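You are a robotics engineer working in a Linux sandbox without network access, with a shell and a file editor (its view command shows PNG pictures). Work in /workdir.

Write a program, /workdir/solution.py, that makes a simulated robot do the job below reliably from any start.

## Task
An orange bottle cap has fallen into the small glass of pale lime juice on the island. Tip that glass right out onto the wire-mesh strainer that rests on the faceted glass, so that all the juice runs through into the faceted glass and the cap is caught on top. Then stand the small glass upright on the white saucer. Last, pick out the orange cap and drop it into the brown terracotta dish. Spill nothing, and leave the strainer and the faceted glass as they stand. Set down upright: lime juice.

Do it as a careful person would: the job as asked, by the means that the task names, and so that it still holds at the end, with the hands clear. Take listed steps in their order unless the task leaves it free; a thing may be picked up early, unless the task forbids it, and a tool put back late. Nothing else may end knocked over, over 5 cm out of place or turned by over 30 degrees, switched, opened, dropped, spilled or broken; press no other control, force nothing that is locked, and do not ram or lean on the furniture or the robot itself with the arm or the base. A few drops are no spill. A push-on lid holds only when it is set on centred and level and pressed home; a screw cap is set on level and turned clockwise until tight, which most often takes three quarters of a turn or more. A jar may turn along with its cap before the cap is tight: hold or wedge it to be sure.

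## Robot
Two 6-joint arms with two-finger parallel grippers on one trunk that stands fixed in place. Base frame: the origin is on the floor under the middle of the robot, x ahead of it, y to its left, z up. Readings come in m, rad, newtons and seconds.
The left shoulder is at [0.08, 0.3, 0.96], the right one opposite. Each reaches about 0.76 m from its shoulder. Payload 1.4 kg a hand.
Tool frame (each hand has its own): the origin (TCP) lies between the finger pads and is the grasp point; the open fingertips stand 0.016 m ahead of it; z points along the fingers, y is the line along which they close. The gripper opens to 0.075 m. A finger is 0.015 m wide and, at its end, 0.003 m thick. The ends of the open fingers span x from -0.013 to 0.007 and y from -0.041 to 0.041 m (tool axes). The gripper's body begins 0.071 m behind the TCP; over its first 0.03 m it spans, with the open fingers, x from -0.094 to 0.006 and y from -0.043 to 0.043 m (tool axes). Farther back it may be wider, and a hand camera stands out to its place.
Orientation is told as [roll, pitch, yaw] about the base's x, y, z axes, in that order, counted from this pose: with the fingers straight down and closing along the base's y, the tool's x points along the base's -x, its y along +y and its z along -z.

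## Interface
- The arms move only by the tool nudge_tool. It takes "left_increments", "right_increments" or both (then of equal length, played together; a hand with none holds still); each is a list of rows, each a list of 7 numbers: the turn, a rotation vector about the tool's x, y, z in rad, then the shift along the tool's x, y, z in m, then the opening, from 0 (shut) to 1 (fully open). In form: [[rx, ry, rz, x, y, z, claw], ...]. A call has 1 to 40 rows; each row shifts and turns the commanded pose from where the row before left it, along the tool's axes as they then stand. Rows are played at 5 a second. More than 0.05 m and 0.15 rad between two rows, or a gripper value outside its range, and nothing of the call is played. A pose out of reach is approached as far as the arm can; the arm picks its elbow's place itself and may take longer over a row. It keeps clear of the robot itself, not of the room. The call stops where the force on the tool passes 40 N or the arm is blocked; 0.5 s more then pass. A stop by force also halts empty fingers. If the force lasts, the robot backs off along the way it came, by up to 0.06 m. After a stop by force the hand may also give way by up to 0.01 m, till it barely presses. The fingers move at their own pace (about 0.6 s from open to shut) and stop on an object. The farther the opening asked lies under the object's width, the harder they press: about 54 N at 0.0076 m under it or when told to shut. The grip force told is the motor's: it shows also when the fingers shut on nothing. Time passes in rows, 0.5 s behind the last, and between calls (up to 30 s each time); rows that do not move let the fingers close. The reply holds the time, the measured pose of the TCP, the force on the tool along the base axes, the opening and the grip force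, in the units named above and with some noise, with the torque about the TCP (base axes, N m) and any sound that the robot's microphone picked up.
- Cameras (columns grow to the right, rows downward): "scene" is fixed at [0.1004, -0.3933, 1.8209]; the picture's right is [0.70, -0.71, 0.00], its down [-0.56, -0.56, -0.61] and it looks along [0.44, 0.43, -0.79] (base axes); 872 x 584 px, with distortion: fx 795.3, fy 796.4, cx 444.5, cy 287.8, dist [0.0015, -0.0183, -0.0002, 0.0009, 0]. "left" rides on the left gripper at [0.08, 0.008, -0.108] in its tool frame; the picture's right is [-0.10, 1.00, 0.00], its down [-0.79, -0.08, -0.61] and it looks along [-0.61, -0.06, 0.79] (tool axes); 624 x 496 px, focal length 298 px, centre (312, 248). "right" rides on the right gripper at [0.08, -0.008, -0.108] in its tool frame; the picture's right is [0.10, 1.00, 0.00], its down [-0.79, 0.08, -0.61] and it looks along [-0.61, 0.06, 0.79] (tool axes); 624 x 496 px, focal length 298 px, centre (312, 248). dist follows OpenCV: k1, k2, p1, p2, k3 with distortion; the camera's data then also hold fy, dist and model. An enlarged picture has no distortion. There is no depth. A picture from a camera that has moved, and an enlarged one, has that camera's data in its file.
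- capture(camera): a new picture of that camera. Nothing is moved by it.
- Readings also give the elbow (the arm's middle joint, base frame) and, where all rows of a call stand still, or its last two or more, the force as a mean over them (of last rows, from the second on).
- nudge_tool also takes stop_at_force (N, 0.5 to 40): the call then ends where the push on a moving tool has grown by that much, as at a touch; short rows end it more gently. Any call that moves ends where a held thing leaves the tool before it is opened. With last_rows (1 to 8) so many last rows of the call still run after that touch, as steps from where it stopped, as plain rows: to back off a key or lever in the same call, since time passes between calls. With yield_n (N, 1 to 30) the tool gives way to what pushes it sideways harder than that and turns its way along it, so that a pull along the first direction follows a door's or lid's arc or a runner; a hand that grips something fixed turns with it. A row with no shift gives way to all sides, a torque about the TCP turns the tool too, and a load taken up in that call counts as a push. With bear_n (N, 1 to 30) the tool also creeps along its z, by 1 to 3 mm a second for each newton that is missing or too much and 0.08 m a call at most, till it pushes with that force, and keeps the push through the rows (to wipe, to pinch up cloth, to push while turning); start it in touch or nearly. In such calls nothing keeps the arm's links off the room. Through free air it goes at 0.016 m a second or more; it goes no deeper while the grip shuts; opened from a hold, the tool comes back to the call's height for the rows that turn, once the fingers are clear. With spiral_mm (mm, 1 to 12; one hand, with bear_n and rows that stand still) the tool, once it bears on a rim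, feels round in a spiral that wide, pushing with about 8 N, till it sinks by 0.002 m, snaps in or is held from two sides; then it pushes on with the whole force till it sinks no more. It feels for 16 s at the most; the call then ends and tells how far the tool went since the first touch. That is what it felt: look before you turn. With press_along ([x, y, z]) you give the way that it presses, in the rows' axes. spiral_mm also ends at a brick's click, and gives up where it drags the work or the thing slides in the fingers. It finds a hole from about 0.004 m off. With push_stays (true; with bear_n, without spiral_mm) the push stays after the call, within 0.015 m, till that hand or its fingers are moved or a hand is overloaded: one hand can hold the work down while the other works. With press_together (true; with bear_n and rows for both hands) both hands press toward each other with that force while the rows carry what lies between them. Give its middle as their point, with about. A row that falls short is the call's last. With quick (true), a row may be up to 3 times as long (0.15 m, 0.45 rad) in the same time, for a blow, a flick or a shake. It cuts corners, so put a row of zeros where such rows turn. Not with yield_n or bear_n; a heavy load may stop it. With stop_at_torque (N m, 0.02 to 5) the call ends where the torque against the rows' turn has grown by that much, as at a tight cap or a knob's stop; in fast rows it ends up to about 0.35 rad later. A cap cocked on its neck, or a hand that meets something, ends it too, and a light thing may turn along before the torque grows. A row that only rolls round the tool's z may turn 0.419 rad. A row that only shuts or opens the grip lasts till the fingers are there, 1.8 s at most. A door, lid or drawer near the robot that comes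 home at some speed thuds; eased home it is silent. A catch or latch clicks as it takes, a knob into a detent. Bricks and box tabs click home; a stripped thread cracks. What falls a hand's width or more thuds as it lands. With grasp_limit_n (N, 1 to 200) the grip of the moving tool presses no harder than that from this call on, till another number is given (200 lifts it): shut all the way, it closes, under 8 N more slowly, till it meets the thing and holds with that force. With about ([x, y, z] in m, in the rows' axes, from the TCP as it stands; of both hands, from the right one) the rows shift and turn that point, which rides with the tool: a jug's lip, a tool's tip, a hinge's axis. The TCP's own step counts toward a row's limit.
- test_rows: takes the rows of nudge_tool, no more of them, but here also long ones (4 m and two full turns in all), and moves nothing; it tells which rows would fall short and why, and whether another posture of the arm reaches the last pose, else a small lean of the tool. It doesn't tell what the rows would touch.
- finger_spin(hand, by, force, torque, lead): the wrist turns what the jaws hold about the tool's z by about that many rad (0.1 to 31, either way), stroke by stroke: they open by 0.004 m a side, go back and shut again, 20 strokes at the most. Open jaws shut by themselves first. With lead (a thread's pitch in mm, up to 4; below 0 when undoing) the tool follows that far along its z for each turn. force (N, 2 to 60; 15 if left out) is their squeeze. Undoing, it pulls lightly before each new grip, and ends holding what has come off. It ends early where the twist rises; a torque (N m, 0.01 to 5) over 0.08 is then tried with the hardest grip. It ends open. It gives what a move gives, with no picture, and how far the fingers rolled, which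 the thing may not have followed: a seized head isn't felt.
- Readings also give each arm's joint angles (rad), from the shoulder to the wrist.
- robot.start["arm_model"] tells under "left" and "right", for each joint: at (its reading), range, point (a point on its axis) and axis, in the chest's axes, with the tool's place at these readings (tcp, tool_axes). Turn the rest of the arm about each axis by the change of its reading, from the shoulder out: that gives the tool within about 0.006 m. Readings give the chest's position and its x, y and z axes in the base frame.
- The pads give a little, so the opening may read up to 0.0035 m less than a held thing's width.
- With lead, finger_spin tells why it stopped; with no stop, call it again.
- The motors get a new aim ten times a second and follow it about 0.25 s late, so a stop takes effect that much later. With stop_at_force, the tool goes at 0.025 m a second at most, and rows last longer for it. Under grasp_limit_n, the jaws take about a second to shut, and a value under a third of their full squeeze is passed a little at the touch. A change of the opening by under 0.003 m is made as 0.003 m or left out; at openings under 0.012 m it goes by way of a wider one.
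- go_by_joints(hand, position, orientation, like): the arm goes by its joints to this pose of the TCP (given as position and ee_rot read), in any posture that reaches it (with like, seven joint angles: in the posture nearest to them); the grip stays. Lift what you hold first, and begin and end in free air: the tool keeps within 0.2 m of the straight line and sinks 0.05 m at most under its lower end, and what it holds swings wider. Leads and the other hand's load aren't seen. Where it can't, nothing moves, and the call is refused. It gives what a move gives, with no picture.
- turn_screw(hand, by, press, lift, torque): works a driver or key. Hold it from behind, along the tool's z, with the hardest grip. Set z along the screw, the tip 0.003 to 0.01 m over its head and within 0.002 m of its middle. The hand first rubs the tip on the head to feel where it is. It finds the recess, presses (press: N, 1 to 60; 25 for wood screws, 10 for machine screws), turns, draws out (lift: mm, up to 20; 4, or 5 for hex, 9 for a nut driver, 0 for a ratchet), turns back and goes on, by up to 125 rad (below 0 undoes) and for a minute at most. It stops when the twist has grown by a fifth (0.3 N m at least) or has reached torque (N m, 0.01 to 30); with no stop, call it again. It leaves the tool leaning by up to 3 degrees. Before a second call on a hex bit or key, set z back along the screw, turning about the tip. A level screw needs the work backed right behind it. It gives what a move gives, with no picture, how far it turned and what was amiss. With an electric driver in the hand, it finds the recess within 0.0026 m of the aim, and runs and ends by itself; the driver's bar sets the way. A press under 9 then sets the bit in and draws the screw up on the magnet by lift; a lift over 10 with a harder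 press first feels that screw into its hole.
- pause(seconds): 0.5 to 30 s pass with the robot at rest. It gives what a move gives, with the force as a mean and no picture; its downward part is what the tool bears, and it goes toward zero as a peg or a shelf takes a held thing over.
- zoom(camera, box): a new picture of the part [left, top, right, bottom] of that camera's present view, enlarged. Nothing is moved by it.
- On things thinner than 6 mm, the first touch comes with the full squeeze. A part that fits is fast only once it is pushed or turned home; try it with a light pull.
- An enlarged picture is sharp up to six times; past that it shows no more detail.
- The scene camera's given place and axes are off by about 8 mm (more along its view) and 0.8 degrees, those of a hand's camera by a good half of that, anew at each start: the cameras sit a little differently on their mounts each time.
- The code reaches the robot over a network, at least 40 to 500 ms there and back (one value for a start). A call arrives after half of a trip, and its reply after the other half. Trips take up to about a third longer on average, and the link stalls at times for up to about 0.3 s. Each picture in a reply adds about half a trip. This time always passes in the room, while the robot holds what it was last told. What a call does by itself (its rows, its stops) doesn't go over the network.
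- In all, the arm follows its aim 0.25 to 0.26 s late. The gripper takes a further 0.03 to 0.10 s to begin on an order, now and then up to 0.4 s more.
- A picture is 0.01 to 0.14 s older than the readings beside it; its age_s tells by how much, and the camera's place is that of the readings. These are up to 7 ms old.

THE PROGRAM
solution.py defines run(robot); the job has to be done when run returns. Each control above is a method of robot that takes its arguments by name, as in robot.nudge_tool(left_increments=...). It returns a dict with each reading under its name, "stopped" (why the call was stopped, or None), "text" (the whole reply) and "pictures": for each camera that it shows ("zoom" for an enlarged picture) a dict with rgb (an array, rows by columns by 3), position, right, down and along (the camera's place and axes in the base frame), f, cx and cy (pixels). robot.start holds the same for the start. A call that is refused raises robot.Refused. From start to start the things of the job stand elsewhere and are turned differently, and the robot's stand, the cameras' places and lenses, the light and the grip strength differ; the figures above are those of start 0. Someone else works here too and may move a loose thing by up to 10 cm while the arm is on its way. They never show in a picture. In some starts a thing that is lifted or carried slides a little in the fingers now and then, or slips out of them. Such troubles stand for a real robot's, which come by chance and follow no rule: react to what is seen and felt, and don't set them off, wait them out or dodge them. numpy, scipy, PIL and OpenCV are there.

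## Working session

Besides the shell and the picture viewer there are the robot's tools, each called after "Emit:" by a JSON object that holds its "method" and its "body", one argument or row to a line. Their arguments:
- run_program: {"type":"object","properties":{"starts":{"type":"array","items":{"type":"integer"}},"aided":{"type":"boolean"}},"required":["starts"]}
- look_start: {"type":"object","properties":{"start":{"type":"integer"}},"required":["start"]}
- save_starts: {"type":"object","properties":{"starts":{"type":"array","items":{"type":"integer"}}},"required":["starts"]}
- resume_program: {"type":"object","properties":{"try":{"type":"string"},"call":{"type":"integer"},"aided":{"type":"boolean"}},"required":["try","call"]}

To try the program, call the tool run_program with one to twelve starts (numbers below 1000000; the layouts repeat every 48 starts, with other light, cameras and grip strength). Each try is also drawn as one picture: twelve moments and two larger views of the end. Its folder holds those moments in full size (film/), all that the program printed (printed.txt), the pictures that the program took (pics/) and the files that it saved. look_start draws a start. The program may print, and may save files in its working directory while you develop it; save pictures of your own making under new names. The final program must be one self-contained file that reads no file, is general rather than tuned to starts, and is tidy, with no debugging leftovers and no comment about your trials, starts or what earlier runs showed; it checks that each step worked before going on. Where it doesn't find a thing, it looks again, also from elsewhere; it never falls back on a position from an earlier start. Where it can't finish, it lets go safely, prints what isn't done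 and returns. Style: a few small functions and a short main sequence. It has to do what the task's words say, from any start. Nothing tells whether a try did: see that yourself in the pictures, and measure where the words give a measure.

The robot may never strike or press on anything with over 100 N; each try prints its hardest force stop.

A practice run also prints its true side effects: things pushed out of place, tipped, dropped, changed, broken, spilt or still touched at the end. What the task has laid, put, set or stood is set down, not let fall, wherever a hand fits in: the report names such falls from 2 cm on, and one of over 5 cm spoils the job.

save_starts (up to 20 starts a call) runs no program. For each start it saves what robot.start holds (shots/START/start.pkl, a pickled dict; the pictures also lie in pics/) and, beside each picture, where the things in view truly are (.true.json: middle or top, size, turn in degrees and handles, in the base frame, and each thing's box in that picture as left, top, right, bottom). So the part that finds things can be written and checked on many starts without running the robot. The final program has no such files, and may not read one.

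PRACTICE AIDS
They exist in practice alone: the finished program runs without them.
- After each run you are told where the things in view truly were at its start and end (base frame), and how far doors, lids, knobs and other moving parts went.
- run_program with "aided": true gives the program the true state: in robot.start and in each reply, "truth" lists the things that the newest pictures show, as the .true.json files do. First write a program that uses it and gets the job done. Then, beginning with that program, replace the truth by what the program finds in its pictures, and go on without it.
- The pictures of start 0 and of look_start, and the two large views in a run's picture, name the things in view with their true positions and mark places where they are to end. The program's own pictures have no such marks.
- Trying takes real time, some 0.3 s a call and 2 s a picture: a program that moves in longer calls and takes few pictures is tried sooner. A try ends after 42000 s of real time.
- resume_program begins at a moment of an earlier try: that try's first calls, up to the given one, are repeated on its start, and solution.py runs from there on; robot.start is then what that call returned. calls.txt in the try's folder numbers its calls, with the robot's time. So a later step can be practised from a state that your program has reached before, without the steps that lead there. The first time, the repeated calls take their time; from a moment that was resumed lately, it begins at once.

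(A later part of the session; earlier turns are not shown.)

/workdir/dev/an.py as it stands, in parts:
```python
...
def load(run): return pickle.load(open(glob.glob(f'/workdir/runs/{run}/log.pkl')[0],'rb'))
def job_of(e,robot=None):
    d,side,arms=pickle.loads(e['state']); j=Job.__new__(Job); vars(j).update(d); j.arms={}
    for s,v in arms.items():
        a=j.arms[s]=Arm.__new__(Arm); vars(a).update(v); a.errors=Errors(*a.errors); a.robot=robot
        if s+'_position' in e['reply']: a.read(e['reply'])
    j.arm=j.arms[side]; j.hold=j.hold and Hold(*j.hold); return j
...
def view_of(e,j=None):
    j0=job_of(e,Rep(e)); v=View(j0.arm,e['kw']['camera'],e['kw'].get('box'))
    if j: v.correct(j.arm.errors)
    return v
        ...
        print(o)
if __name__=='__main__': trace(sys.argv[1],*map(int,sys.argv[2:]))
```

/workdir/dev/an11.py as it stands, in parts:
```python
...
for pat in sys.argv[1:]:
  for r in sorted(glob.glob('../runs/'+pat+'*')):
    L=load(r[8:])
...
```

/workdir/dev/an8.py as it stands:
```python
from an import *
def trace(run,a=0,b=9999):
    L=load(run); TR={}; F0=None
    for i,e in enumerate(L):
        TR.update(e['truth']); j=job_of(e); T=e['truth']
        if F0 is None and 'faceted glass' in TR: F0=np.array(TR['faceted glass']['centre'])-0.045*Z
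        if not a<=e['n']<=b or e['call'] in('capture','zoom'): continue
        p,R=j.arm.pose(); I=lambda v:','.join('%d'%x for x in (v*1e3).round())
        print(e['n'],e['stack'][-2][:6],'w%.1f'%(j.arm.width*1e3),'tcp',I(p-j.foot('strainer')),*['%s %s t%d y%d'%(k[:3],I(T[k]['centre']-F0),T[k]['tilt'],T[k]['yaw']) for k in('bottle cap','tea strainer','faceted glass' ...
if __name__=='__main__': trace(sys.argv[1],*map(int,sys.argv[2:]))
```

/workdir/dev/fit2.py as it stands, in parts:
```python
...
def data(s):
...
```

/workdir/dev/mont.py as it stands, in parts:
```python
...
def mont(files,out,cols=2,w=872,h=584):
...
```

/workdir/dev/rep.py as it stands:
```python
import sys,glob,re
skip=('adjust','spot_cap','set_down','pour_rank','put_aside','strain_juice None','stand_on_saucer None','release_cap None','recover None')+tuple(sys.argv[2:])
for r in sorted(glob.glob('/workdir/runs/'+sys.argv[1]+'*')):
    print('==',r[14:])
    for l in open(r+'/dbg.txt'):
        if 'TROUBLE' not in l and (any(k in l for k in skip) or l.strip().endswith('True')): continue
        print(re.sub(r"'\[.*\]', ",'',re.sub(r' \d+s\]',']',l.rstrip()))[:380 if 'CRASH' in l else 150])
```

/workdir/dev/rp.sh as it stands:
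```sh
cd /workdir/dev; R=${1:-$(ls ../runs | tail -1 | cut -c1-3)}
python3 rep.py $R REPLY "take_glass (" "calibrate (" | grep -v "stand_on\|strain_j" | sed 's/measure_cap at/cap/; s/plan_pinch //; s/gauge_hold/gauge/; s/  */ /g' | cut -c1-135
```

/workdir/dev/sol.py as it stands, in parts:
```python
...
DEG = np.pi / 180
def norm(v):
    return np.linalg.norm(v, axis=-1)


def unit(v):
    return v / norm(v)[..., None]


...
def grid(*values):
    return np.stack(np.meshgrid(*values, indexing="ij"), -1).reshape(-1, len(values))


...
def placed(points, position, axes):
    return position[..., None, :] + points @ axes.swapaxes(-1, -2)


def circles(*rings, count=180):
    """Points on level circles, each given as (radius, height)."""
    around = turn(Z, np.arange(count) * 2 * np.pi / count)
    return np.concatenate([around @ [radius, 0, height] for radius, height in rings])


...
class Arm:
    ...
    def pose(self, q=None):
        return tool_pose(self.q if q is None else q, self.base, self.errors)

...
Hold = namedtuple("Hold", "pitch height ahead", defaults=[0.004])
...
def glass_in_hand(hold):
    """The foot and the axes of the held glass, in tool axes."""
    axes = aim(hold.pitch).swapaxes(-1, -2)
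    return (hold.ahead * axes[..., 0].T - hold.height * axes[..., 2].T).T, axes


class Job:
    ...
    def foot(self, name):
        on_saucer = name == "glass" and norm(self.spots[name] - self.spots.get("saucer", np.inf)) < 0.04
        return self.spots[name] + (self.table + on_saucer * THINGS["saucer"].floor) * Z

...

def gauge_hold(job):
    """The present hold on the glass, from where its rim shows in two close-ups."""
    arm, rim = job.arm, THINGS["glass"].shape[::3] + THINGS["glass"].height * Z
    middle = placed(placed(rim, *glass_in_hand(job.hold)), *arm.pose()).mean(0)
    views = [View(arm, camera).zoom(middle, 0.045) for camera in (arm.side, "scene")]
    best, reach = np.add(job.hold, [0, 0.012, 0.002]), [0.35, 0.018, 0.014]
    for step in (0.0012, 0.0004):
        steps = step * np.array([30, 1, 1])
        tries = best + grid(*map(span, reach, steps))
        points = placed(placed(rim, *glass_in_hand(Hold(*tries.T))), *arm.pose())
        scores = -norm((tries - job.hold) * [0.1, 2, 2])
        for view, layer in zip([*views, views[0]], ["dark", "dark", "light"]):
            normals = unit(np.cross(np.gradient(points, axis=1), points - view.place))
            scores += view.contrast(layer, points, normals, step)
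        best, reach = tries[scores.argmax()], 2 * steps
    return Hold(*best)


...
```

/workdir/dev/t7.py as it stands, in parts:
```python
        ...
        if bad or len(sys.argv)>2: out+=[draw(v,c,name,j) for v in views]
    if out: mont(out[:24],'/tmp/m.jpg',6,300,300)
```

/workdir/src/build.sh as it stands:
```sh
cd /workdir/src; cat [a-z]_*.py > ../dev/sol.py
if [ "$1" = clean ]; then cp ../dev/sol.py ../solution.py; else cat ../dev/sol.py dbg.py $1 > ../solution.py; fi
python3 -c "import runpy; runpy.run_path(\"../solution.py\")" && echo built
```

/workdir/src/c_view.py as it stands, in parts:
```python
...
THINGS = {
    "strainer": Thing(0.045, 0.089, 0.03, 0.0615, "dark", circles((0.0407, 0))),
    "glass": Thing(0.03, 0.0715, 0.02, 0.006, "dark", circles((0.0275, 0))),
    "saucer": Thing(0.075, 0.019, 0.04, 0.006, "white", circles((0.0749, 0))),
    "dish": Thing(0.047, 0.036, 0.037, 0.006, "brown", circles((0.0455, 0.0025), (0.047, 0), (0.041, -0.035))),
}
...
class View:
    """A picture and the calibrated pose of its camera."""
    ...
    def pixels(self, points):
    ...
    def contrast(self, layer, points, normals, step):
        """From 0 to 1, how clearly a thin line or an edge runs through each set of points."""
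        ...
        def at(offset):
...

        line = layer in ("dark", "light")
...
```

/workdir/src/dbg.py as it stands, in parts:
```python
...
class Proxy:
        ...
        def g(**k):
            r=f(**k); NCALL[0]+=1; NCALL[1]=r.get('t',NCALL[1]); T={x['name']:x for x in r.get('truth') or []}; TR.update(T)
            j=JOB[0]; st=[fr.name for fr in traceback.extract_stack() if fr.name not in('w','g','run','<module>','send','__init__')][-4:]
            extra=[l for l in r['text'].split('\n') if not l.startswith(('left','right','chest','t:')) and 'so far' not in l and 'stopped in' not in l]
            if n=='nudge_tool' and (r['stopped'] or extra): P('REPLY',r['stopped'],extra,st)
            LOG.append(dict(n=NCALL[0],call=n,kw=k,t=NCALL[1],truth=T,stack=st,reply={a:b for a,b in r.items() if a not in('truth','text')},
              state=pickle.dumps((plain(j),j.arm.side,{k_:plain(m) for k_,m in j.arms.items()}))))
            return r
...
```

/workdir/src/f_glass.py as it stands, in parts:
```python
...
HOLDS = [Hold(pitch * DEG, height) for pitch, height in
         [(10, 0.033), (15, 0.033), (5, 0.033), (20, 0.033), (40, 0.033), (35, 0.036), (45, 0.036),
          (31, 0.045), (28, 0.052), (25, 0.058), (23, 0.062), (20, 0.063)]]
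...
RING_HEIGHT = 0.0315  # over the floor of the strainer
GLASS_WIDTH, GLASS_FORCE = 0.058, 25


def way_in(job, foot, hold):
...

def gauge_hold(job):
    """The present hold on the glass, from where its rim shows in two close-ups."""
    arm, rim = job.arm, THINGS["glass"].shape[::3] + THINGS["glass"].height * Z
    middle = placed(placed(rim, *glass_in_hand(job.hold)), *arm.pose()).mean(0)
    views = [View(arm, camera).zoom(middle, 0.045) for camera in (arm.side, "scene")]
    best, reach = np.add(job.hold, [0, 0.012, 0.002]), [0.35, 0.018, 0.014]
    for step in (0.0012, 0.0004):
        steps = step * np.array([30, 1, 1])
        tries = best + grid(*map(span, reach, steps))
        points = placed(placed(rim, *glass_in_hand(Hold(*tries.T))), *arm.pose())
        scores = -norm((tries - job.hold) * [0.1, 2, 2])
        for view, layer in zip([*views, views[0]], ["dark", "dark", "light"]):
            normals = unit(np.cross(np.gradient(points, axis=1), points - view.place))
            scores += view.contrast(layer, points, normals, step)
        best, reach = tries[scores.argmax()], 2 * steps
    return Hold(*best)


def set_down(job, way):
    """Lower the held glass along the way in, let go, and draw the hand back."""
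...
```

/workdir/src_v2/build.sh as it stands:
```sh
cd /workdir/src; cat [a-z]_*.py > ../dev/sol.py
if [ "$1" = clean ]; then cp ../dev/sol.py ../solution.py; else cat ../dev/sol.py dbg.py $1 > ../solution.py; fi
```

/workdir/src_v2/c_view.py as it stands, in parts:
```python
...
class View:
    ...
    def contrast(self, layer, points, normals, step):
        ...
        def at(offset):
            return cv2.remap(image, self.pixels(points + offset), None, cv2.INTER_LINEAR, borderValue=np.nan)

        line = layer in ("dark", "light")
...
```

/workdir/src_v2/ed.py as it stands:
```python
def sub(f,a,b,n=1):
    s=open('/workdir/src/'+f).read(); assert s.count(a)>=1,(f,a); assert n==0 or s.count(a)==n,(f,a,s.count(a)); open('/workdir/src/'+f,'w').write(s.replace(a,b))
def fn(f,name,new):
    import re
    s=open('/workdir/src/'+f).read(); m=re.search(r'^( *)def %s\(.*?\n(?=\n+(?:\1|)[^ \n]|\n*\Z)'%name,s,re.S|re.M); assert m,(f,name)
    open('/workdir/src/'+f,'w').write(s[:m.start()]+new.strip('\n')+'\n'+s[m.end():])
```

Emit:
{"method": "run_program", "body": {
  "starts": [94,51,52,54,56,61,64,65,67,69,70,73],
  "aided": true
}}

```text
start 94: the program ran to its end; ended at 346 s after 190 calls; force stops 0; side effects: none; picture: runs/026_start94/film.png
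truly, at the start (base frame, m): lime juice glass middle [0.62, -0.208, 0.957], turned -86.0 degrees; faceted glass middle [0.575, -0.027, 0.966], turned -104.0 degrees; salt saucer top [0.781, -0.248, 0.928], turned -155.0 degrees; bottle cap middle [0.62, -0.208, 0.939], turned -86.0 degrees; terracotta dish middle [0.645, 0.327, 0.941], turned 87.0 degrees; tea strainer middle [0.621, -0.014, 1.013], turned -164.0 degrees; saucer middle [0.781, -0.248, 0.931], turned -155.0 degrees; right middle island unit door middle [0.584, -0.155, 0.514], turned to 0.0 degrees (shut 0.0, open 108.0); left middle island unit door middle [0.562, 0.132, 0.514], turned to 0.0 degrees (shut 0.0, open 108.0); top left island unit drawer middle [0.727, 0.582, 0.784], slid to 0.0 (shut 0.0, open 0.475)
truly, at the end (base frame, m): lime juice glass middle [0.766, -0.248, 0.964], turned -91.0 degrees; faceted glass middle [0.575, -0.027, 0.966], turned -104.0 degrees; bottle cap middle [0.645, 0.319, 0.944], turned 128.0 degrees; terracotta dish middle [0.645, 0.327, 0.941], turned 87.0 degrees
truly, parts that move: right middle island unit door turns from 0 (shut) to 108 (open) degrees: 0 at the start, 0 to 0 on the way, 0 at the end; left middle island unit door turns from 0 (shut) to 108 (open) degrees: 0 at the start, 0 to 0 on the way, 0 at the end; top left island unit drawer slides from 0 (shut) to 475 (open) mm: 0 at the start, 0 to 0 on the way, 0 at the end

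start 51: the program ran to its end; ended at 40 s after 19 calls; force stops 0; side effects: none; picture: runs/026_start51/film.png
truly, at the start (base frame, m): lime juice glass middle [0.49, -0.249, 0.963], turned -85.0 degrees; faceted glass middle [0.493, -0.134, 0.972], turned -33.0 degrees; salt saucer top [0.664, -0.144, 0.933], turned 175.0 degrees; terracotta dish middle [0.559, 0.127, 0.947], turned 146.0 degrees; tea strainer middle [0.496, -0.086, 1.019], turned -93.0 degrees; saucer middle [0.664, -0.144, 0.937], turned 175.0 degrees; right middle island unit door middle [0.454, -0.196, 0.52], turned to 0.0 degrees (shut 0.0, open 108.0); top left island unit drawer middle [0.59, 0.543, 0.79], slid to 0.0 (shut 0.0, open 0.475)
truly, at the end (base frame, m): lime juice glass middle [0.49, -0.249, 0.963], turned -85.0 degrees; faceted glass middle [0.493, -0.134, 0.972], turned -33.0 degrees; salt saucer top [0.664, -0.144, 0.933], turned 175.0 degrees; bottle cap middle [0.49, -0.249, 0.945], turned -85.0 degrees; terracotta dish middle [0.559, 0.127, 0.947], turned 146.0 degrees; tea strainer middle [0.496, -0.086, 1.019], turned -93.0 degrees; saucer middle [0.664, -0.144, 0.937], turned 175.0 degrees; shaker cap middle [0.893, -0.182, 1.013], turned -85.0 degrees; shaker strainer top middle [0.893, -0.181, 0.965], turned -85.0 degrees
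truly, parts that move: right middle island unit door turns from 0 (shut) to 108 (open) degrees: 0 at the start, 0 to 0 on the way, 0 at the end; top left island unit drawer slides from 0 (shut) to 475 (open) mm: 0 at the start, 0 to 0 on the way, 0 at the end
CRASH cv2.error: OpenCV(4.12.0) /io/opencv/modules/imgproc/src/imgwarp.cpp:1713: error: (-215:Assertion failed) dst.cols < SHRT_MAX && dst.rows < SHRT_MAX && src.cols < SHRT_MAX && src.rows < SHRT_MAX in function 'remap'

start 52: the program ran to its end; ended at 314 s after 168 calls; force stops 0; side effects: none; picture: runs/026_start52/film.png
truly, at the start (base frame, m): lime juice glass middle [0.463, -0.22, 0.959], turned -91.0 degrees; faceted glass middle [0.429, 0.024, 0.968], turned -100.0 degrees; salt saucer top [0.607, -0.333, 0.929], turned 6.0 degrees; bottle cap middle [0.463, -0.22, 0.941], turned -91.0 degrees; terracotta dish middle [0.437, 0.164, 0.942], turned -61.0 degrees; saucer middle [0.607, -0.333, 0.933], turned 6.0 degrees; tea strainer middle [0.474, 0.041, 1.014], turned -160.0 degrees; right middle island unit door middle [0.433, -0.163, 0.515], turned to 0.0 degrees (shut 0.0, open 108.0); left middle island unit door middle [0.44, 0.125, 0.515], turned to 0.0 degrees (shut 0.0, open 108.0); top left island unit drawer middle [0.649, 0.556, 0.785], slid to 0.0 (shut 0.0, open 0.475); right island unit drawer middle [0.621, -0.604, 0.786], slid to 0.0 (shut 0.0, open 0.475)
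truly, at the end (base frame, m): lime juice glass middle [0.609, -0.333, 0.965], turned -107.0 degrees; faceted glass middle [0.429, 0.024, 0.968], turned -100.0 degrees; salt saucer top [0.607, -0.333, 0.929], turned 6.0 degrees; bottle cap middle [0.42, 0.155, 0.944], turned -154.0 degrees; terracotta dish middle [0.437, 0.164, 0.942], turned -61.0 degrees
truly, parts that move: right middle island unit door turns from 0 (shut) to 108 (open) degrees: 0 at the start, 0 to 0 on the way, 0 at the end; left middle island unit door turns from 0 (shut) to 108 (open) degrees: 0 at the start, 0 to 0 on the way, 0 at the end; top left island unit drawer slides from 0 (shut) to 475 (open) mm: 0 at the start, 0 to 0 on the way, 0 at the end; right island unit drawer slides from 0 (shut) to 475 (open) mm: 0 at the start, 0 to 0 on the way, 0 at the end

start 54: the program ran to its end; ended at 317 s after 158 calls; force stops 0; side effects: none; picture: runs/026_start54/film.png
truly, at the start (base frame, m): lime juice glass middle [0.546, -0.239, 0.957], turned -88.0 degrees; faceted glass middle [0.513, -0.107, 0.966], turned -143.0 degrees; salt saucer top [0.723, -0.371, 0.927], turned -2.0 degrees; bottle cap middle [0.546, -0.239, 0.939], turned -88.0 degrees; terracotta dish middle [0.644, 0.149, 0.941], turned 128.0 degrees; tea strainer middle [0.558, -0.126, 1.012], turned 157.0 degrees; saucer middle [0.723, -0.371, 0.931], turned -2.0 degrees; right middle island unit door middle [0.513, -0.184, 0.513], turned to 0.0 degrees (shut 0.0, open 108.0)
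truly, at the end (base frame, m): lime juice glass middle [0.725, -0.372, 0.963], turned -103.0 degrees; faceted glass middle [0.513, -0.107, 0.966], turned -143.0 degrees; bottle cap middle [0.647, 0.14, 0.943], turned -131.0 degrees; terracotta dish middle [0.644, 0.149, 0.941], turned 128.0 degrees
truly, parts that move: right middle island unit door turns from 0 (shut) to 108 (open) degrees: 0 at the start, 0 to 0 on the way, 0 at the end

start 56: the program ran to its end; ended at 269 s after 150 calls; force stops 0; side effects: none; picture: runs/026_start56/film.png
truly, at the start (base frame, m): lime juice glass middle [0.534, -0.251, 0.957], turned -90.0 degrees; faceted glass middle [0.608, -0.048, 0.966], turned -8.0 degrees; salt saucer top [0.706, -0.238, 0.928], turned -92.0 degrees; terracotta dish middle [0.614, 0.23, 0.941], turned 76.0 degrees; saucer middle [0.706, -0.238, 0.931], turned -92.0 degrees; tea strainer middle [0.59, -0.003, 1.013], turned -69.0 degrees; right middle island unit door middle [0.503, -0.196, 0.514], turned to 0.0 degrees (shut 0.0, open 108.0)
truly, at the end (base frame, m): lime juice glass middle [0.703, -0.237, 0.964], turned -91.0 degrees; faceted glass middle [0.608, -0.048, 0.966], turned -8.0 degrees; salt saucer top [0.706, -0.238, 0.928], turned -92.0 degrees; bottle cap middle [0.599, 0.238, 0.939], turned 169.0 degrees; terracotta dish middle [0.614, 0.23, 0.941], turned 76.0 degrees
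truly, parts that move: right middle island unit door turns from 0 (shut) to 108 (open) degrees: 0 at the start, 0 to 0 on the way, 0 at the end; top left island unit drawer slides from 0 (shut) to 475 (open) mm: 0 at the start, 0 to 0 on the way, 0 at the end

start 61: the program ran to its end; ended at 559 s after 288 calls; force stops 0; side effects: none; picture: runs/026_start61/film.png
truly, at the start (base frame, m): lime juice glass middle [0.565, -0.206, 0.956], turned -88.0 degrees; faceted glass middle [0.622, -0.065, 0.965], turned -6.0 degrees; salt saucer top [0.723, -0.307, 0.927], turned 93.0 degrees; terracotta dish middle [0.688, 0.145, 0.94], turned 50.0 degrees; saucer middle [0.723, -0.307, 0.93], turned 93.0 degrees; tea strainer middle [0.602, -0.021, 1.012], turned -66.0 degrees; right middle island unit door middle [0.532, -0.151, 0.513], turned to 0.0 degrees (shut 0.0, open 108.0)
truly, at the end (base frame, m): lime juice glass middle [0.723, -0.307, 0.963], turned -100.0 degrees; faceted glass middle [0.622, -0.065, 0.965], turned -6.0 degrees; salt saucer top [0.723, -0.307, 0.927], turned 93.0 degrees; bottle cap middle [0.68, 0.154, 0.938], turned -177.0 degrees; terracotta dish middle [0.688, 0.145, 0.94], turned 50.0 degrees
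truly, parts that move: right middle island unit door turns from 0 (shut) to 108 (open) degrees: 0 at the start, 0 to 0 on the way, 0 at the end; right island unit drawer slides from 0 (shut) to 475 (open) mm: 0 at the start, 0 to 0 on the way, 0 at the end
Trouble: the fingers missed the cap.

start 64: the program ran to its end; ended at 461 s after 208 calls; force stops 0; side effects: none; picture: runs/026_start64/film.png
truly, at the start (base frame, m): lime juice glass middle [0.471, -0.253, 0.949], turned -83.0 degrees; faceted glass middle [0.424, -0.114, 0.958], turned 88.0 degrees; salt saucer top [0.643, -0.221, 0.92], turned -85.0 degrees; bottle cap middle [0.471, -0.253, 0.931], turned -83.0 degrees; terracotta dish middle [0.531, 0.136, 0.933], turned -24.0 degrees; tea strainer middle [0.381, -0.137, 1.005], turned 28.0 degrees; saucer middle [0.643, -0.221, 0.923], turned -85.0 degrees; right middle island unit door middle [0.434, -0.201, 0.506], turned to 0.0 degrees (shut 0.0, open 108.0); top left island unit drawer middle [0.547, 0.542, 0.776], slid to 0.0 (shut 0.0, open 0.475); shot glass middle [0.622, 0.606, 0.943], turned -83.0 degrees
truly, at the end (base frame, m): lime juice glass middle [0.644, -0.222, 0.956], turned -93.0 degrees; faceted glass middle [0.424, -0.114, 0.958], turned 88.0 degrees; bottle cap middle [0.536, 0.141, 0.931], turned 21.0 degrees; terracotta dish middle [0.531, 0.136, 0.933], turned -24.0 degrees
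truly, parts that move: right middle island unit door turns from 0 (shut) to 108 (open) degrees: 0 at the start, 0 to 0 on the way, 0 at the end; top left island unit drawer slides from 0 (shut) to 475 (open) mm: 0 at the start, 0 to 0 on the way, 0 at the end
Trouble: the fingers slid up the glass.

start 65: the program ran to its end; ended at 300 s after 150 calls; force stops 0; side effects: none; picture: runs/026_start65/film.png
truly, at the start (base frame, m): lime juice glass middle [0.546, -0.28, 0.96], turned -88.0 degrees; faceted glass middle [0.52, -0.093, 0.969], turned 168.0 degrees; salt saucer top [0.693, -0.382, 0.93], turned 88.0 degrees; bottle cap middle [0.546, -0.28, 0.943], turned -88.0 degrees; terracotta dish middle [0.517, 0.242, 0.944], turned 72.0 degrees; tea strainer middle [0.535, -0.139, 1.015], turned 108.0 degrees; saucer middle [0.693, -0.382, 0.934], turned 88.0 degrees; right middle island unit door middle [0.513, -0.225, 0.516], turned to 0.0 degrees (shut 0.0, open 108.0); top left island unit drawer middle [0.692, 0.504, 0.787], slid to 0.0 (shut 0.0, open 0.475)
truly, at the end (base frame, m): lime juice glass middle [0.695, -0.383, 0.966], turned -111.0 degrees; faceted glass middle [0.52, -0.093, 0.969], turned 168.0 degrees; bottle cap middle [0.506, 0.244, 0.946], turned 45.0 degrees; terracotta dish middle [0.517, 0.242, 0.944], turned 72.0 degrees
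truly, parts that move: right middle island unit door turns from 0 (shut) to 108 (open) degrees: 0 at the start, 0 to 0 on the way, 0 at the end; top left island unit drawer slides from 0 (shut) to 475 (open) mm: 0 at the start, 0 to 0 on the way, 0 at the end

start 67: the program ran to its end; ended at 275 s after 144 calls; force stops 0; side effects: none; picture: runs/026_start67/film.png
truly, at the start (base frame, m): lime juice glass middle [0.511, -0.16, 0.966], turned -88.0 degrees; faceted glass middle [0.477, 0.184, 0.975], turned 42.0 degrees; salt saucer top [0.655, -0.139, 0.936], turned 125.0 degrees; bottle cap middle [0.51, -0.16, 0.948], turned -88.0 degrees; terracotta dish middle [0.612, 0.18, 0.95], turned 180.0 degrees; tea strainer middle [0.431, 0.199, 1.021], turned -19.0 degrees; saucer middle [0.655, -0.139, 0.94], turned 125.0 degrees; left middle island unit door middle [0.47, 0.183, 0.522], turned to 0.0 degrees (shut 0.0, open 108.0); right middle island unit door middle [0.478, -0.105, 0.522], turned to 0.0 degrees (shut 0.0, open 108.0)
truly, at the end (base frame, m): lime juice glass middle [0.654, -0.143, 0.972], turned -90.0 degrees; faceted glass middle [0.477, 0.184, 0.975], turned 42.0 degrees; bottle cap middle [0.471, 0.19, 1.007], turned 39.0 degrees; terracotta dish middle [0.612, 0.18, 0.95], turned 180.0 degrees; tea strainer middle [0.431, 0.199, 1.021], turned -18.0 degrees; saucer middle [0.655, -0.139, 0.94], turned 125.0 degrees
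truly, parts that move: left middle island unit door turns from 0 (shut) to 108 (open) degrees: 0 at the start, 0 to 0 on the way, 0 at the end; right middle island unit door turns from 0 (shut) to 108 (open) degrees: 0 at the start, 0 to 0 on the way, 0 at the end
CRASH cv2.error: OpenCV(4.12.0) /io/opencv/modules/imgproc/src/imgwarp.cpp:1713: error: (-215:Assertion failed) dst.cols < SHRT_MAX && dst.rows < SHRT_MAX && src.cols < SHRT_MAX && src.rows < SHRT_MAX in function 'remap'

start 69: the program ran to its end; ended at 270 s after 151 calls; force stops 0; side effects: none; picture: runs/026_start69/film.png
truly, at the start (base frame, m): lime juice glass middle [0.526, -0.271, 0.965], turned -90.0 degrees; faceted glass middle [0.545, -0.121, 0.974], turned 47.0 degrees; salt saucer top [0.705, -0.301, 0.935], turned -17.0 degrees; bottle cap middle [0.526, -0.271, 0.947], turned -90.0 degrees; terracotta dish middle [0.639, 0.136, 0.948], turned 69.0 degrees; tea strainer middle [0.498, -0.11, 1.02], turned -13.0 degrees; saucer middle [0.705, -0.301, 0.939], turned -17.0 degrees; right middle island unit door middle [0.494, -0.215, 0.521], turned to 0.0 degrees (shut 0.0, open 108.0); top left island unit drawer middle [0.69, 0.51, 0.791], slid to 0.0 (shut 0.0, open 0.475)
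truly, at the end (base frame, m): lime juice glass middle [0.704, -0.301, 0.971], turned -98.0 degrees; faceted glass middle [0.545, -0.121, 0.974], turned 47.0 degrees; bottle cap middle [0.639, 0.138, 0.951], turned -142.0 degrees; terracotta dish middle [0.639, 0.135, 0.948], turned 69.0 degrees
truly, parts that move: right middle island unit door turns from 0 (shut) to 108 (open) degrees: 0 at the start, 0 to 0 on the way, 0 at the end; top left island unit drawer slides from 0 (shut) to 475 (open) mm: 0 at the start, 0 to 0 on the way, 0 at the end

start 70: the program ran to its end; ended at 479 s after 218 calls; force stops 0; side effects: none; picture: runs/026_start70/film.png
truly, at the start (base frame, m): lime juice glass middle [0.544, -0.235, 0.948], turned -94.0 degrees; faceted glass middle [0.635, -0.013, 0.957], turned -15.0 degrees; salt saucer top [0.73, -0.169, 0.918], turned -178.0 degrees; bottle cap middle [0.544, -0.235, 0.93], turned -94.0 degrees; terracotta dish middle [0.618, 0.271, 0.932], turned -11.0 degrees; tea strainer middle [0.623, 0.034, 1.003], turned -75.0 degrees; saucer middle [0.73, -0.169, 0.922], turned -178.0 degrees; top left island unit drawer middle [0.764, 0.532, 0.775], slid to 0.0 (shut 0.0, open 0.475); left middle island unit door middle [0.537, 0.111, 0.504], turned to 0.0 degrees (shut 0.0, open 108.0)
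truly, at the end (base frame, m): lime juice glass middle [0.73, -0.168, 0.954], turned -86.0 degrees; faceted glass middle [0.635, -0.013, 0.957], turned -15.0 degrees; salt saucer top [0.73, -0.169, 0.918], turned -178.0 degrees; bottle cap middle [0.598, 0.276, 0.93], turned 113.0 degrees; terracotta dish middle [0.618, 0.271, 0.932], turned -11.0 degrees
truly, parts that move: top left island unit drawer slides from 0 (shut) to 475 (open) mm: 0 at the start, 0 to 0 on the way, 0 at the end; left middle island unit door turns from 0 (shut) to 108 (open) degrees: 0 at the start, 0 to 0 on the way, 0 at the end; right middle island unit door turns from 0 (shut) to 108 (open) degrees: 0 at the start, 0 to 0 on the way, 0 at the end; second left island unit drawer slides from 0 (shut) to 475 (open) mm: 0 at the start, 0 to 0 on the way, 0 at the end

start 73: the program ran to its end; ended at 271 s after 150 calls; force stops 0; side effects: none; picture: runs/026_start73/film.png
truly, at the start (base frame, m): lime juice glass middle [0.533, -0.183, 0.955], turned -96.0 degrees; faceted glass middle [0.529, -0.051, 0.964], turned 33.0 degrees; salt saucer top [0.697, -0.251, 0.925], turned -175.0 degrees; bottle cap middle [0.533, -0.183, 0.937], turned -96.0 degrees; terracotta dish middle [0.647, 0.168, 0.939], turned 125.0 degrees; tea strainer middle [0.486, -0.029, 1.011], turned -27.0 degrees; saucer middle [0.697, -0.251, 0.929], turned -175.0 degrees; left middle island unit door middle [0.54, 0.162, 0.512], turned to 0.0 degrees (shut 0.0, open 108.0)
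truly, at the end (base frame, m): lime juice glass middle [0.695, -0.251, 0.961], turned -99.0 degrees; faceted glass middle [0.529, -0.051, 0.964], turned 33.0 degrees; salt saucer top [0.697, -0.251, 0.925], turned -175.0 degrees; bottle cap middle [0.652, 0.162, 0.937], turned 132.0 degrees; terracotta dish middle [0.646, 0.169, 0.939], turned 124.0 degrees
truly, parts that move: left middle island unit door turns from 0 (shut) to 108 (open) degrees: 0 at the start, 0 to 0 on the way, 0 at the end; right middle island unit door turns from 0 (shut) to 108 (open) degrees: 0 at the start, 0 to 0 on the way, 0 at the end
```

```bash
cd /workdir/dev; sh rp.sh | grep -v " margin "
```

```text
== 026_start51
[19] CRASH EAR, borderValue=np.nan) ~~~~~~~~~^^^^^^^^^^^^^^^^^^^^^^^^^^^^^^^^^^^^^^^^^^^^^^^^^^^^^^^^^^^^^^^^^^^^^^^^^^^^^^^^^ cv2.erro
== 026_start52
[51] gauge 12 38 6 (was 10 33) fit [1. 6.] 37 true [3. 5.] 40
[61] gauge 14 45 -2 (was 12 38) fit [9. 1.] 37 true [3. 5.] 41
[70] gauge 12 47 -4 (was 14 45) fit [12. -2.] 41 true [2. 6.] 43
[139] cap [ 2. -4.4 77.1] axis 88 el 0 true [ 2. -4. 77.] axis 89 tilt 90
[152] take_cap 0.0232
== 026_start54
[48] still_there strainer False
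[62] gauge 9 31 6 (was 10 33) fit [-6. 5.] 40 true [-1. 4.] 40
[130] cap [ 3.9 -3.4 77.1] axis 100 el 0 true [ 4. -3. 77.] axis 99 tilt 90
[138] take_cap 0.0234
== 026_start56
[50] gauge 11 32 2 (was 10 33) fit [-4. 1.] 38 true [-5. 2.] 40
[118] cap [ 2.6 -3.6 77. ] axis 144 el 0 true [ 3. -2. 77.] axis 143 tilt 90
[130] take_cap 0.0231
== 026_start61
[52] gauge 10 33 2 (was 10 33) fit [-3. 1.] 39 true [-3. 0.] 40
[124] cap [ 2.3 5.1 78.5] axis 129 el 7 true [ 2. 5. 78.] axis 127 tilt 90
[170] cap [ 1.1 6.2 77.3] axis 130 el 1 true [ 2. 5. 78.] axis 127 tilt 90
[185] take_cap TROUBLE the fingers missed the cap
[207] cap [ 2.3 6.1 78.8] axis 131 el 10 true [ 3. 4. 77.] axis 128 tilt 90
[255] cap [ 2.9 4.7 75.9] axis 127 el 0 true [ 3. 4. 77.] axis 128 tilt 90
[269] take_cap 0.0231
== 026_start64
[55] take_glass TROUBLE the fingers slid up the glass
[81] still_there strainer False
[94] gauge 9 32 8 (was 10 33) fit [-5. 7.] 40 true [-1. 5.] 40
[100] still_there strainer False
[114] gauge 8 31 10 (was 9 32) fit [-7. 9.] 39 true [-1. 5.] 39
[183] cap [-3.7 4. 73.2] axis 45 el 89 true [-4. 2. 73.] axis 151 tilt 180
[192] take_cap 0.0312
== 026_start65
[54] gauge 13 37 3 (was 10 33) fit [1. 3.] 36 true [3. 3.] 37
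[63] gauge 13 38 3 (was 13 37) fit [1. 4.] 39 true [4. 4.] 40
[127] cap [ -5. -11.8 79. ] axis 167 el 1 true [ -5. -10. 77.] axis 168 tilt 90
[136] take_cap 0.023
== 026_start67
[54] gauge 5 34 2 (was 10 33) fit [-2. 1.] 42 true [-1. 4.] 40
[123] cap [-6. 7.3 77.2] axis 128 el 1 true [-6. 6. 77.] axis 129 tilt 90
[144] CRASH EAR, borderValue=np.nan) ~~~~~~~~~^^^^^^^^^^^^^^^^^^^^^^^^^^^^^^^^^^^^^^^^^^^^^^^^^^^^^^^^^^^^^^^^^^^^^^^^^^^^^^^^^ cv2.err
== 026_start69
[57] gauge 8 35 2 (was 10 33) fit [-2. 2.] 40 true [0. 3.] 40
[124] cap [-6.3 2.6 77.6] axis 168 el 2 true [-6. 3. 77.] axis 165 tilt 90
[137] take_cap 0.023
== 026_start70
[49] still_there strainer False
[63] gauge 2 28 4 (was 5 33) fit [-8. 4.] 41 true [-3. 2.] 40
[68] still_there strainer False
[81] gauge 2 28 4 (was 2 28) fit [-8. 3.] 40 true [-2. 2.] 38
[147] cap [ 4.4 -1.2 77.2] axis 154 el 1 true [ 5. 0. 78.] axis 156 tilt 90
[189] cap [ 6. 2. 75.7] axis 155 el 0 true [ 5. 0. 78.] axis 156 tilt 90
[204] take_cap 0.0304
== 026_start73
[51] gauge 9 31 2 (was 10 33) fit [-5. 2.] 40 true [-1. 2.] 40
[118] cap [ 4.5 2.1 77.5] axis 130 el 2 true [ 4. 2. 77.] axis 131 tilt 90
[133] take_cap 0.0232
== 026_start94
[53] gauge 8 30 2 (was 10 33) fit [-6. 1.] 40 true [-2. -0.] 40
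[119] cap [ 4.1 -5.1 76.7] axis 112 el 0 true [ 4. -5. 78.] axis 113 tilt 90
[163] cap [ 4.4 -5. 76.4] axis 110 el 1 true [ 4. -5. 78.] axis 113 tilt 90
[173] take_cap 0.0298
```

```bash
cd /workdir/src; python3 - <<'E'
from ed import *
sub('c_view.py','''            return cv2.remap(image, self.pixels(points + offset), None, cv2.INTER_LINEAR, borderValue=np.nan)
''','''            parts = np.array_split(self.pixels(points + offset), len(points) // 30000 + 1)
            return np.vstack([cv2.remap(image, part, None, cv2.INTER_LINEAR, borderValue=np.nan) for part in parts])
''')
E
sh build.sh; cd ../dev; cat > t12.py <<'E'
from an import *
from mont import mont
import sol,os
def cases(*pats):
  for pat in pats:
    for r in sorted(glob.glob('../runs/'+pat+'*')):
        L=load(r[8:]); TR={}; zs=[]
        for e in L:
            TR.update(e['truth'])
            if e['call']=='zoom' and 'gauge_hold' in e['stack']: zs.append(e)
            if len(zs)==2:
                j=job_of(e); g=TR['lime juice glass']
                yield r[17:]+':%d'%e['n'],j,[view_of(z,j) for z in zs],np.array(g['centre'])-TR['faceted glass']['centre']+0.045*Z+j.foot('strainer'),g['tilt']; zs=[]
def regauge(j,views):
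    class V:
        def __init__(s,a,c): s.c=c
        def zoom(s,*a): return views[s.c=='scene']
    sol.View=V; return gauge_hold(j)
if __name__=='__main__':
    out=[]
    for name,j,views,tr,tilt in cases('025','026'):
        h=regauge(j,views); f,A=glass_in_hand(h); p,R=j.arm.pose()
        if name in sys.argv[1:]:
            for v in views:
                im=v.data['rgb'].copy(); P=placed(placed(circles((0.0275,0.0715),count=24),f,A),p,R)
                for q in v.pixels(P): cv2.circle(im,tuple(q.round().astype(int)),3,(0,0,255),-1)
                for q in v.pixels(P+tr-p-R@(f+0.036*A[:,2])): cv2.circle(im,tuple(q.round().astype(int)),3,(0,255,0),-1)
                cv2.putText(im,name,(5,30),0,1,(255,0,0),2); out.append(im)
    mont(out,'/tmp/m.jpg',4,440,330)
E
python3 t12.py 52:51 52:70 64:114 70:81 54:62 12:63
```

```text
built
```

View /tmp/m.jpg

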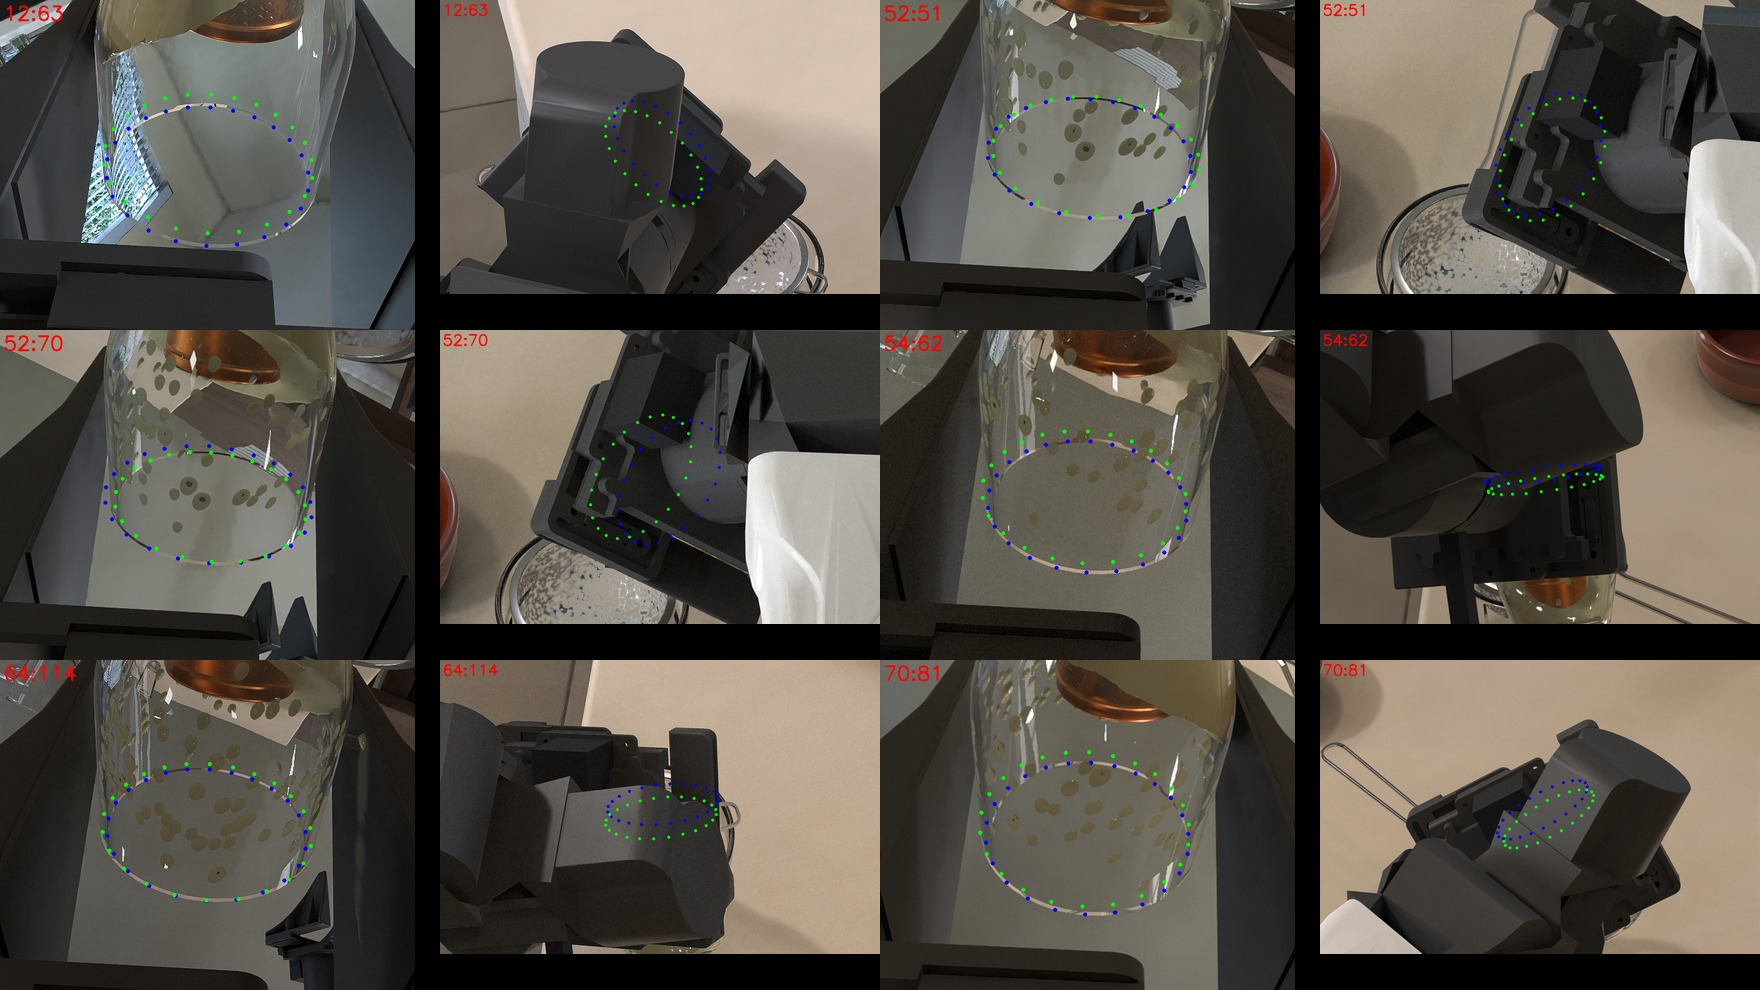

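```bash
cd /workdir/src; python3 - <<'E'
from ed import *
fn('f_glass.py','gauge_hold','''
def gauge_hold(job):
    """The present hold on the glass, from where its rim shows in the hand's camera."""
    def rim(x):
        foot, axes = glass_in_hand(Hold(*x.T[:3]))
        return placed(placed(GLASS_RIM, foot + x[..., 3:] * Y, axes), *job.arm.pose())

    expected = np.array([*job.hold, 0])
    view = View(job.arm, job.arm.side).zoom(rim(expected).mean(0), 0.045)
    best, reach = expected + [0, 0.011, 0.002, 0], [0.33, 0.017, 0.012, 0.0015]
    for step in (0.0013, 0.0004):
        steps = step * np.array([40, 1, 1, 1])
        tries = best + grid(*map(span, reach, steps))
        points = rim(tries)
        normals = unit(np.cross(np.gradient(points, axis=1), points - view.place))
        scores = view.contrast("dark", points, normals, step) + view.contrast("light", points, normals, step)
        best, reach = tries[np.argmax(scores - norm((tries - expected) * [0.1, 2, 2, 0]))], 1.5 * steps
    return Hold(*best[:3])
''')
sub('f_glass.py','GLASS_WIDTH, GLASS_FORCE = 0.058, 25\n','GLASS_WIDTH, GLASS_FORCE = 0.058, 25\nGLASS_RIM = circles((0.0275, THINGS["glass"].height), count=48)\n')
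E
sh build.sh; cd ../dev; python3 - <<'E'
from t12 import *
import time
for name,j,views,tr,tilt in cases('025','026'):
    t=time.time(); j.hold=HOLDS[0]; h=regauge(j,views); f,A=glass_in_hand(h); p,R=j.arm.pose()
    print(name,'%d,%.0f,%.0f'%(h.pitch/DEG,h.height*1e3,h.ahead*1e3),((f+0.036*A[:,2]-(tr-p)@R)*1e3).round().astype(int),end=' | ')
print(time.time()-t)
E
python3 an8.py 026_start61 176 186 | cut -c1-120; grep margin ../runs/026_start61/dbg.txt | cut -c1-110; grep -h "calibrate (" ../runs/026_start61/dbg.txt ../runs/026_start70/dbg.txt | cut -c1-200
```

```text
built
12:54 7,29,-1 [-7  1  0] | 12:63 8,30,-1 [-4  0  0] | 24:57 4,32,4 [-2  2  2] | 28:59 0,25,5 [-6  0  2] | 36:48 9,28,3 [-5 -1  2] | 36:57 10,29,3 [-3 -1  3] | 43:68 17,60,-1 [24 -1  6] | 43:78 15,28,8 [-9 -1  5] | 44:52 12,36,3 [1 1 1] | 9:76 12,33,7 [-5  1  2] | 9:85 10,30,9 [-7  1  4] | 52:51 11,38,6 [-2 -2  1] | 52:61 11,38,6 [-2 -1  2] | 52:70 11,38,6 [-2 -1  1] | 54:62 10,32,5 [-4  1  1] | 56:50 9,27,6 [-5  0  3] | 61:52 9,30,4 [-4  0  3] | 64:94 9,31,9 [-5  0  3] | 64:114 8,30,10 [-6  0  4] | 65:54 13,38,2 [-1 -1 -1] | 65:63 15,34,7 [-8 -1  2] | 67:54 7,30,5 [-5 -1  0] | 69:57 8,34,3 [-3 -1  0] | 70:63 1,28,4 [-5  0  2] | 70:81 8,38,-2 [ 5  1 -3] | 73:51 10,32,2 [-3  0 -1] | 94:53 8,30,2 [-4  1  1] | 0.45533275604248047
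176 settle w38.0 tcp -6,11,120 bot 2,5,78 t90 y37 tea -20,45,92 t14 y-66 fac 0,0,45 t0 y-6
177 settle w38.0 tcp -5,12,115 bot 2,5,78 t90 y37 tea -20,45,92 t14 y-66 fac 0,0,45 t0 y-6
178 settle w38.0 tcp -7,12,113 bot 2,5,78 t90 y37 tea -20,45,92 t14 y-66 fac 0,0,45 t0 y-6
179 settle w38.0 tcp -7,13,116 bot 2,5,78 t90 y37 tea -20,45,92 t14 y-66 fac 0,0,45 t0 y-6
180 settle w38.0 tcp -7,13,119 bot 2,5,78 t90 y37 tea -20,45,92 t14 y-66 fac 0,0,45 t0 y-6
181 follow w38.0 tcp -4,10,97 bot 3,6,78 t90 y37 tea -19,45,92 t14 y-67 fac 0,0,45 t0 y-6
182 settle w38.0 tcp -3,10,97 bot 4,7,78 t90 y37 tea -19,45,92 t14 y-67 fac 0,0,45 t0 y-6
183 settle w38.0 tcp -5,10,96 bot 3,7,78 t90 y37 tea -20,45,92 t14 y-67 fac 0,0,45 t0 y-6
184 lower w38.0 tcp -4,11,98 bot 4,8,78 t90 y37 tea -20,46,92 t14 y-67 fac 0,0,45 t0 y-6
185 take_c w0.0 tcp -5,9,107 bot 3,4,77 t90 y38 tea -21,42,92 t14 y-67 fac 0,0,45 t0 y-6
186 attemp w0.0 tcp -5,9,107 bot 3,4,77 t90 y38 tea -21,42,92 t14 y-67 fac 0,0,45 t0 y-6
[124 234s] plan_pinch left margin 0.7 w 39.9 held [ 9.2  0.  13.7] pitch 29 tilt 2 skew 89
[124 234s] plan_pinch right margin 4.3 w 36.2 held [ 9.6 -0.  14.1] pitch 40 tilt 3 skew 4
[170 330s] plan_pinch left margin 0.4 w 37.5 held [ 9.4  0.  14.2] pitch 31 tilt 3 skew 89
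[207 399s] plan_pinch left margin 0.8 w 39.4 held [ 8.6 -0.  16.3] pitch 31 tilt 6 skew 89
[207 399s] plan_pinch right margin 4.2 w 36.2 held [ 9.7 -0.  15.1] pitch 39 tilt 5 skew 4
[255 499s] plan_pinch right margin 5.0 w 33.9 held [ 9.4  0.  15.5] pitch 41 tilt 0 skew 0
[28 57s] calibrate ('right', '[  9.4   7.3  16.2  -2.1  28.  -17.2   1.4 -10.4   0.1   1.7   5.6   2.4  -6.7   0.4  -0.2  -3.7  14.8   6.3  -8.1  14.  -13.8]', '0.9144 edge 0.091 2 hdl 113')
[154 295s] calibrate ('left', '[  4.2   5.7   7.9  40.1   8.8 -20.2  -3.5  -3.1   0.   -6.5   1.5  -1.6  -3.7  -4.3   1.2 -12.2  13.3   0.9 -11.6  13.2 -11.7]', '0.9170 edge 0.245 2 hdl 113')
[238 465s] calibrate ('right', '[  6.5  13.8  21.6  -6.6  22.3 -20.7   3.5  -4.6   0.    1.9   6.1   2.5  -1.8  -0.5  -4.9  -2.6  15.1  -3.2 -11.6  20.4  -8.6]', '0.9045 edge 0.247 2 hdl 112')
[27 58s] calibrate ('right', '[ -8.5   5.1  14.7  15.6 -12.2 -33.2   1.1 -15.5  -0.1   1.2   4.1   0.8  -3.3  -4.5   5.8   1.2   3.9  -5.9  -8.7   9.2   7.3]', '0.9110 edge 0.091 -4 hdl 104')
[173 386s] calibrate ('left', '[  3.7  -2.5  14.7  11.1   1.7  -5.6   2.3   1.6   0.   -3.9   1.5   6.2   1.7   0.4  -0.1  -7.2  13.   -9.6 -11.1   4.    0.7]', '0.9079 edge 0.270 -4 hdl 104')
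```

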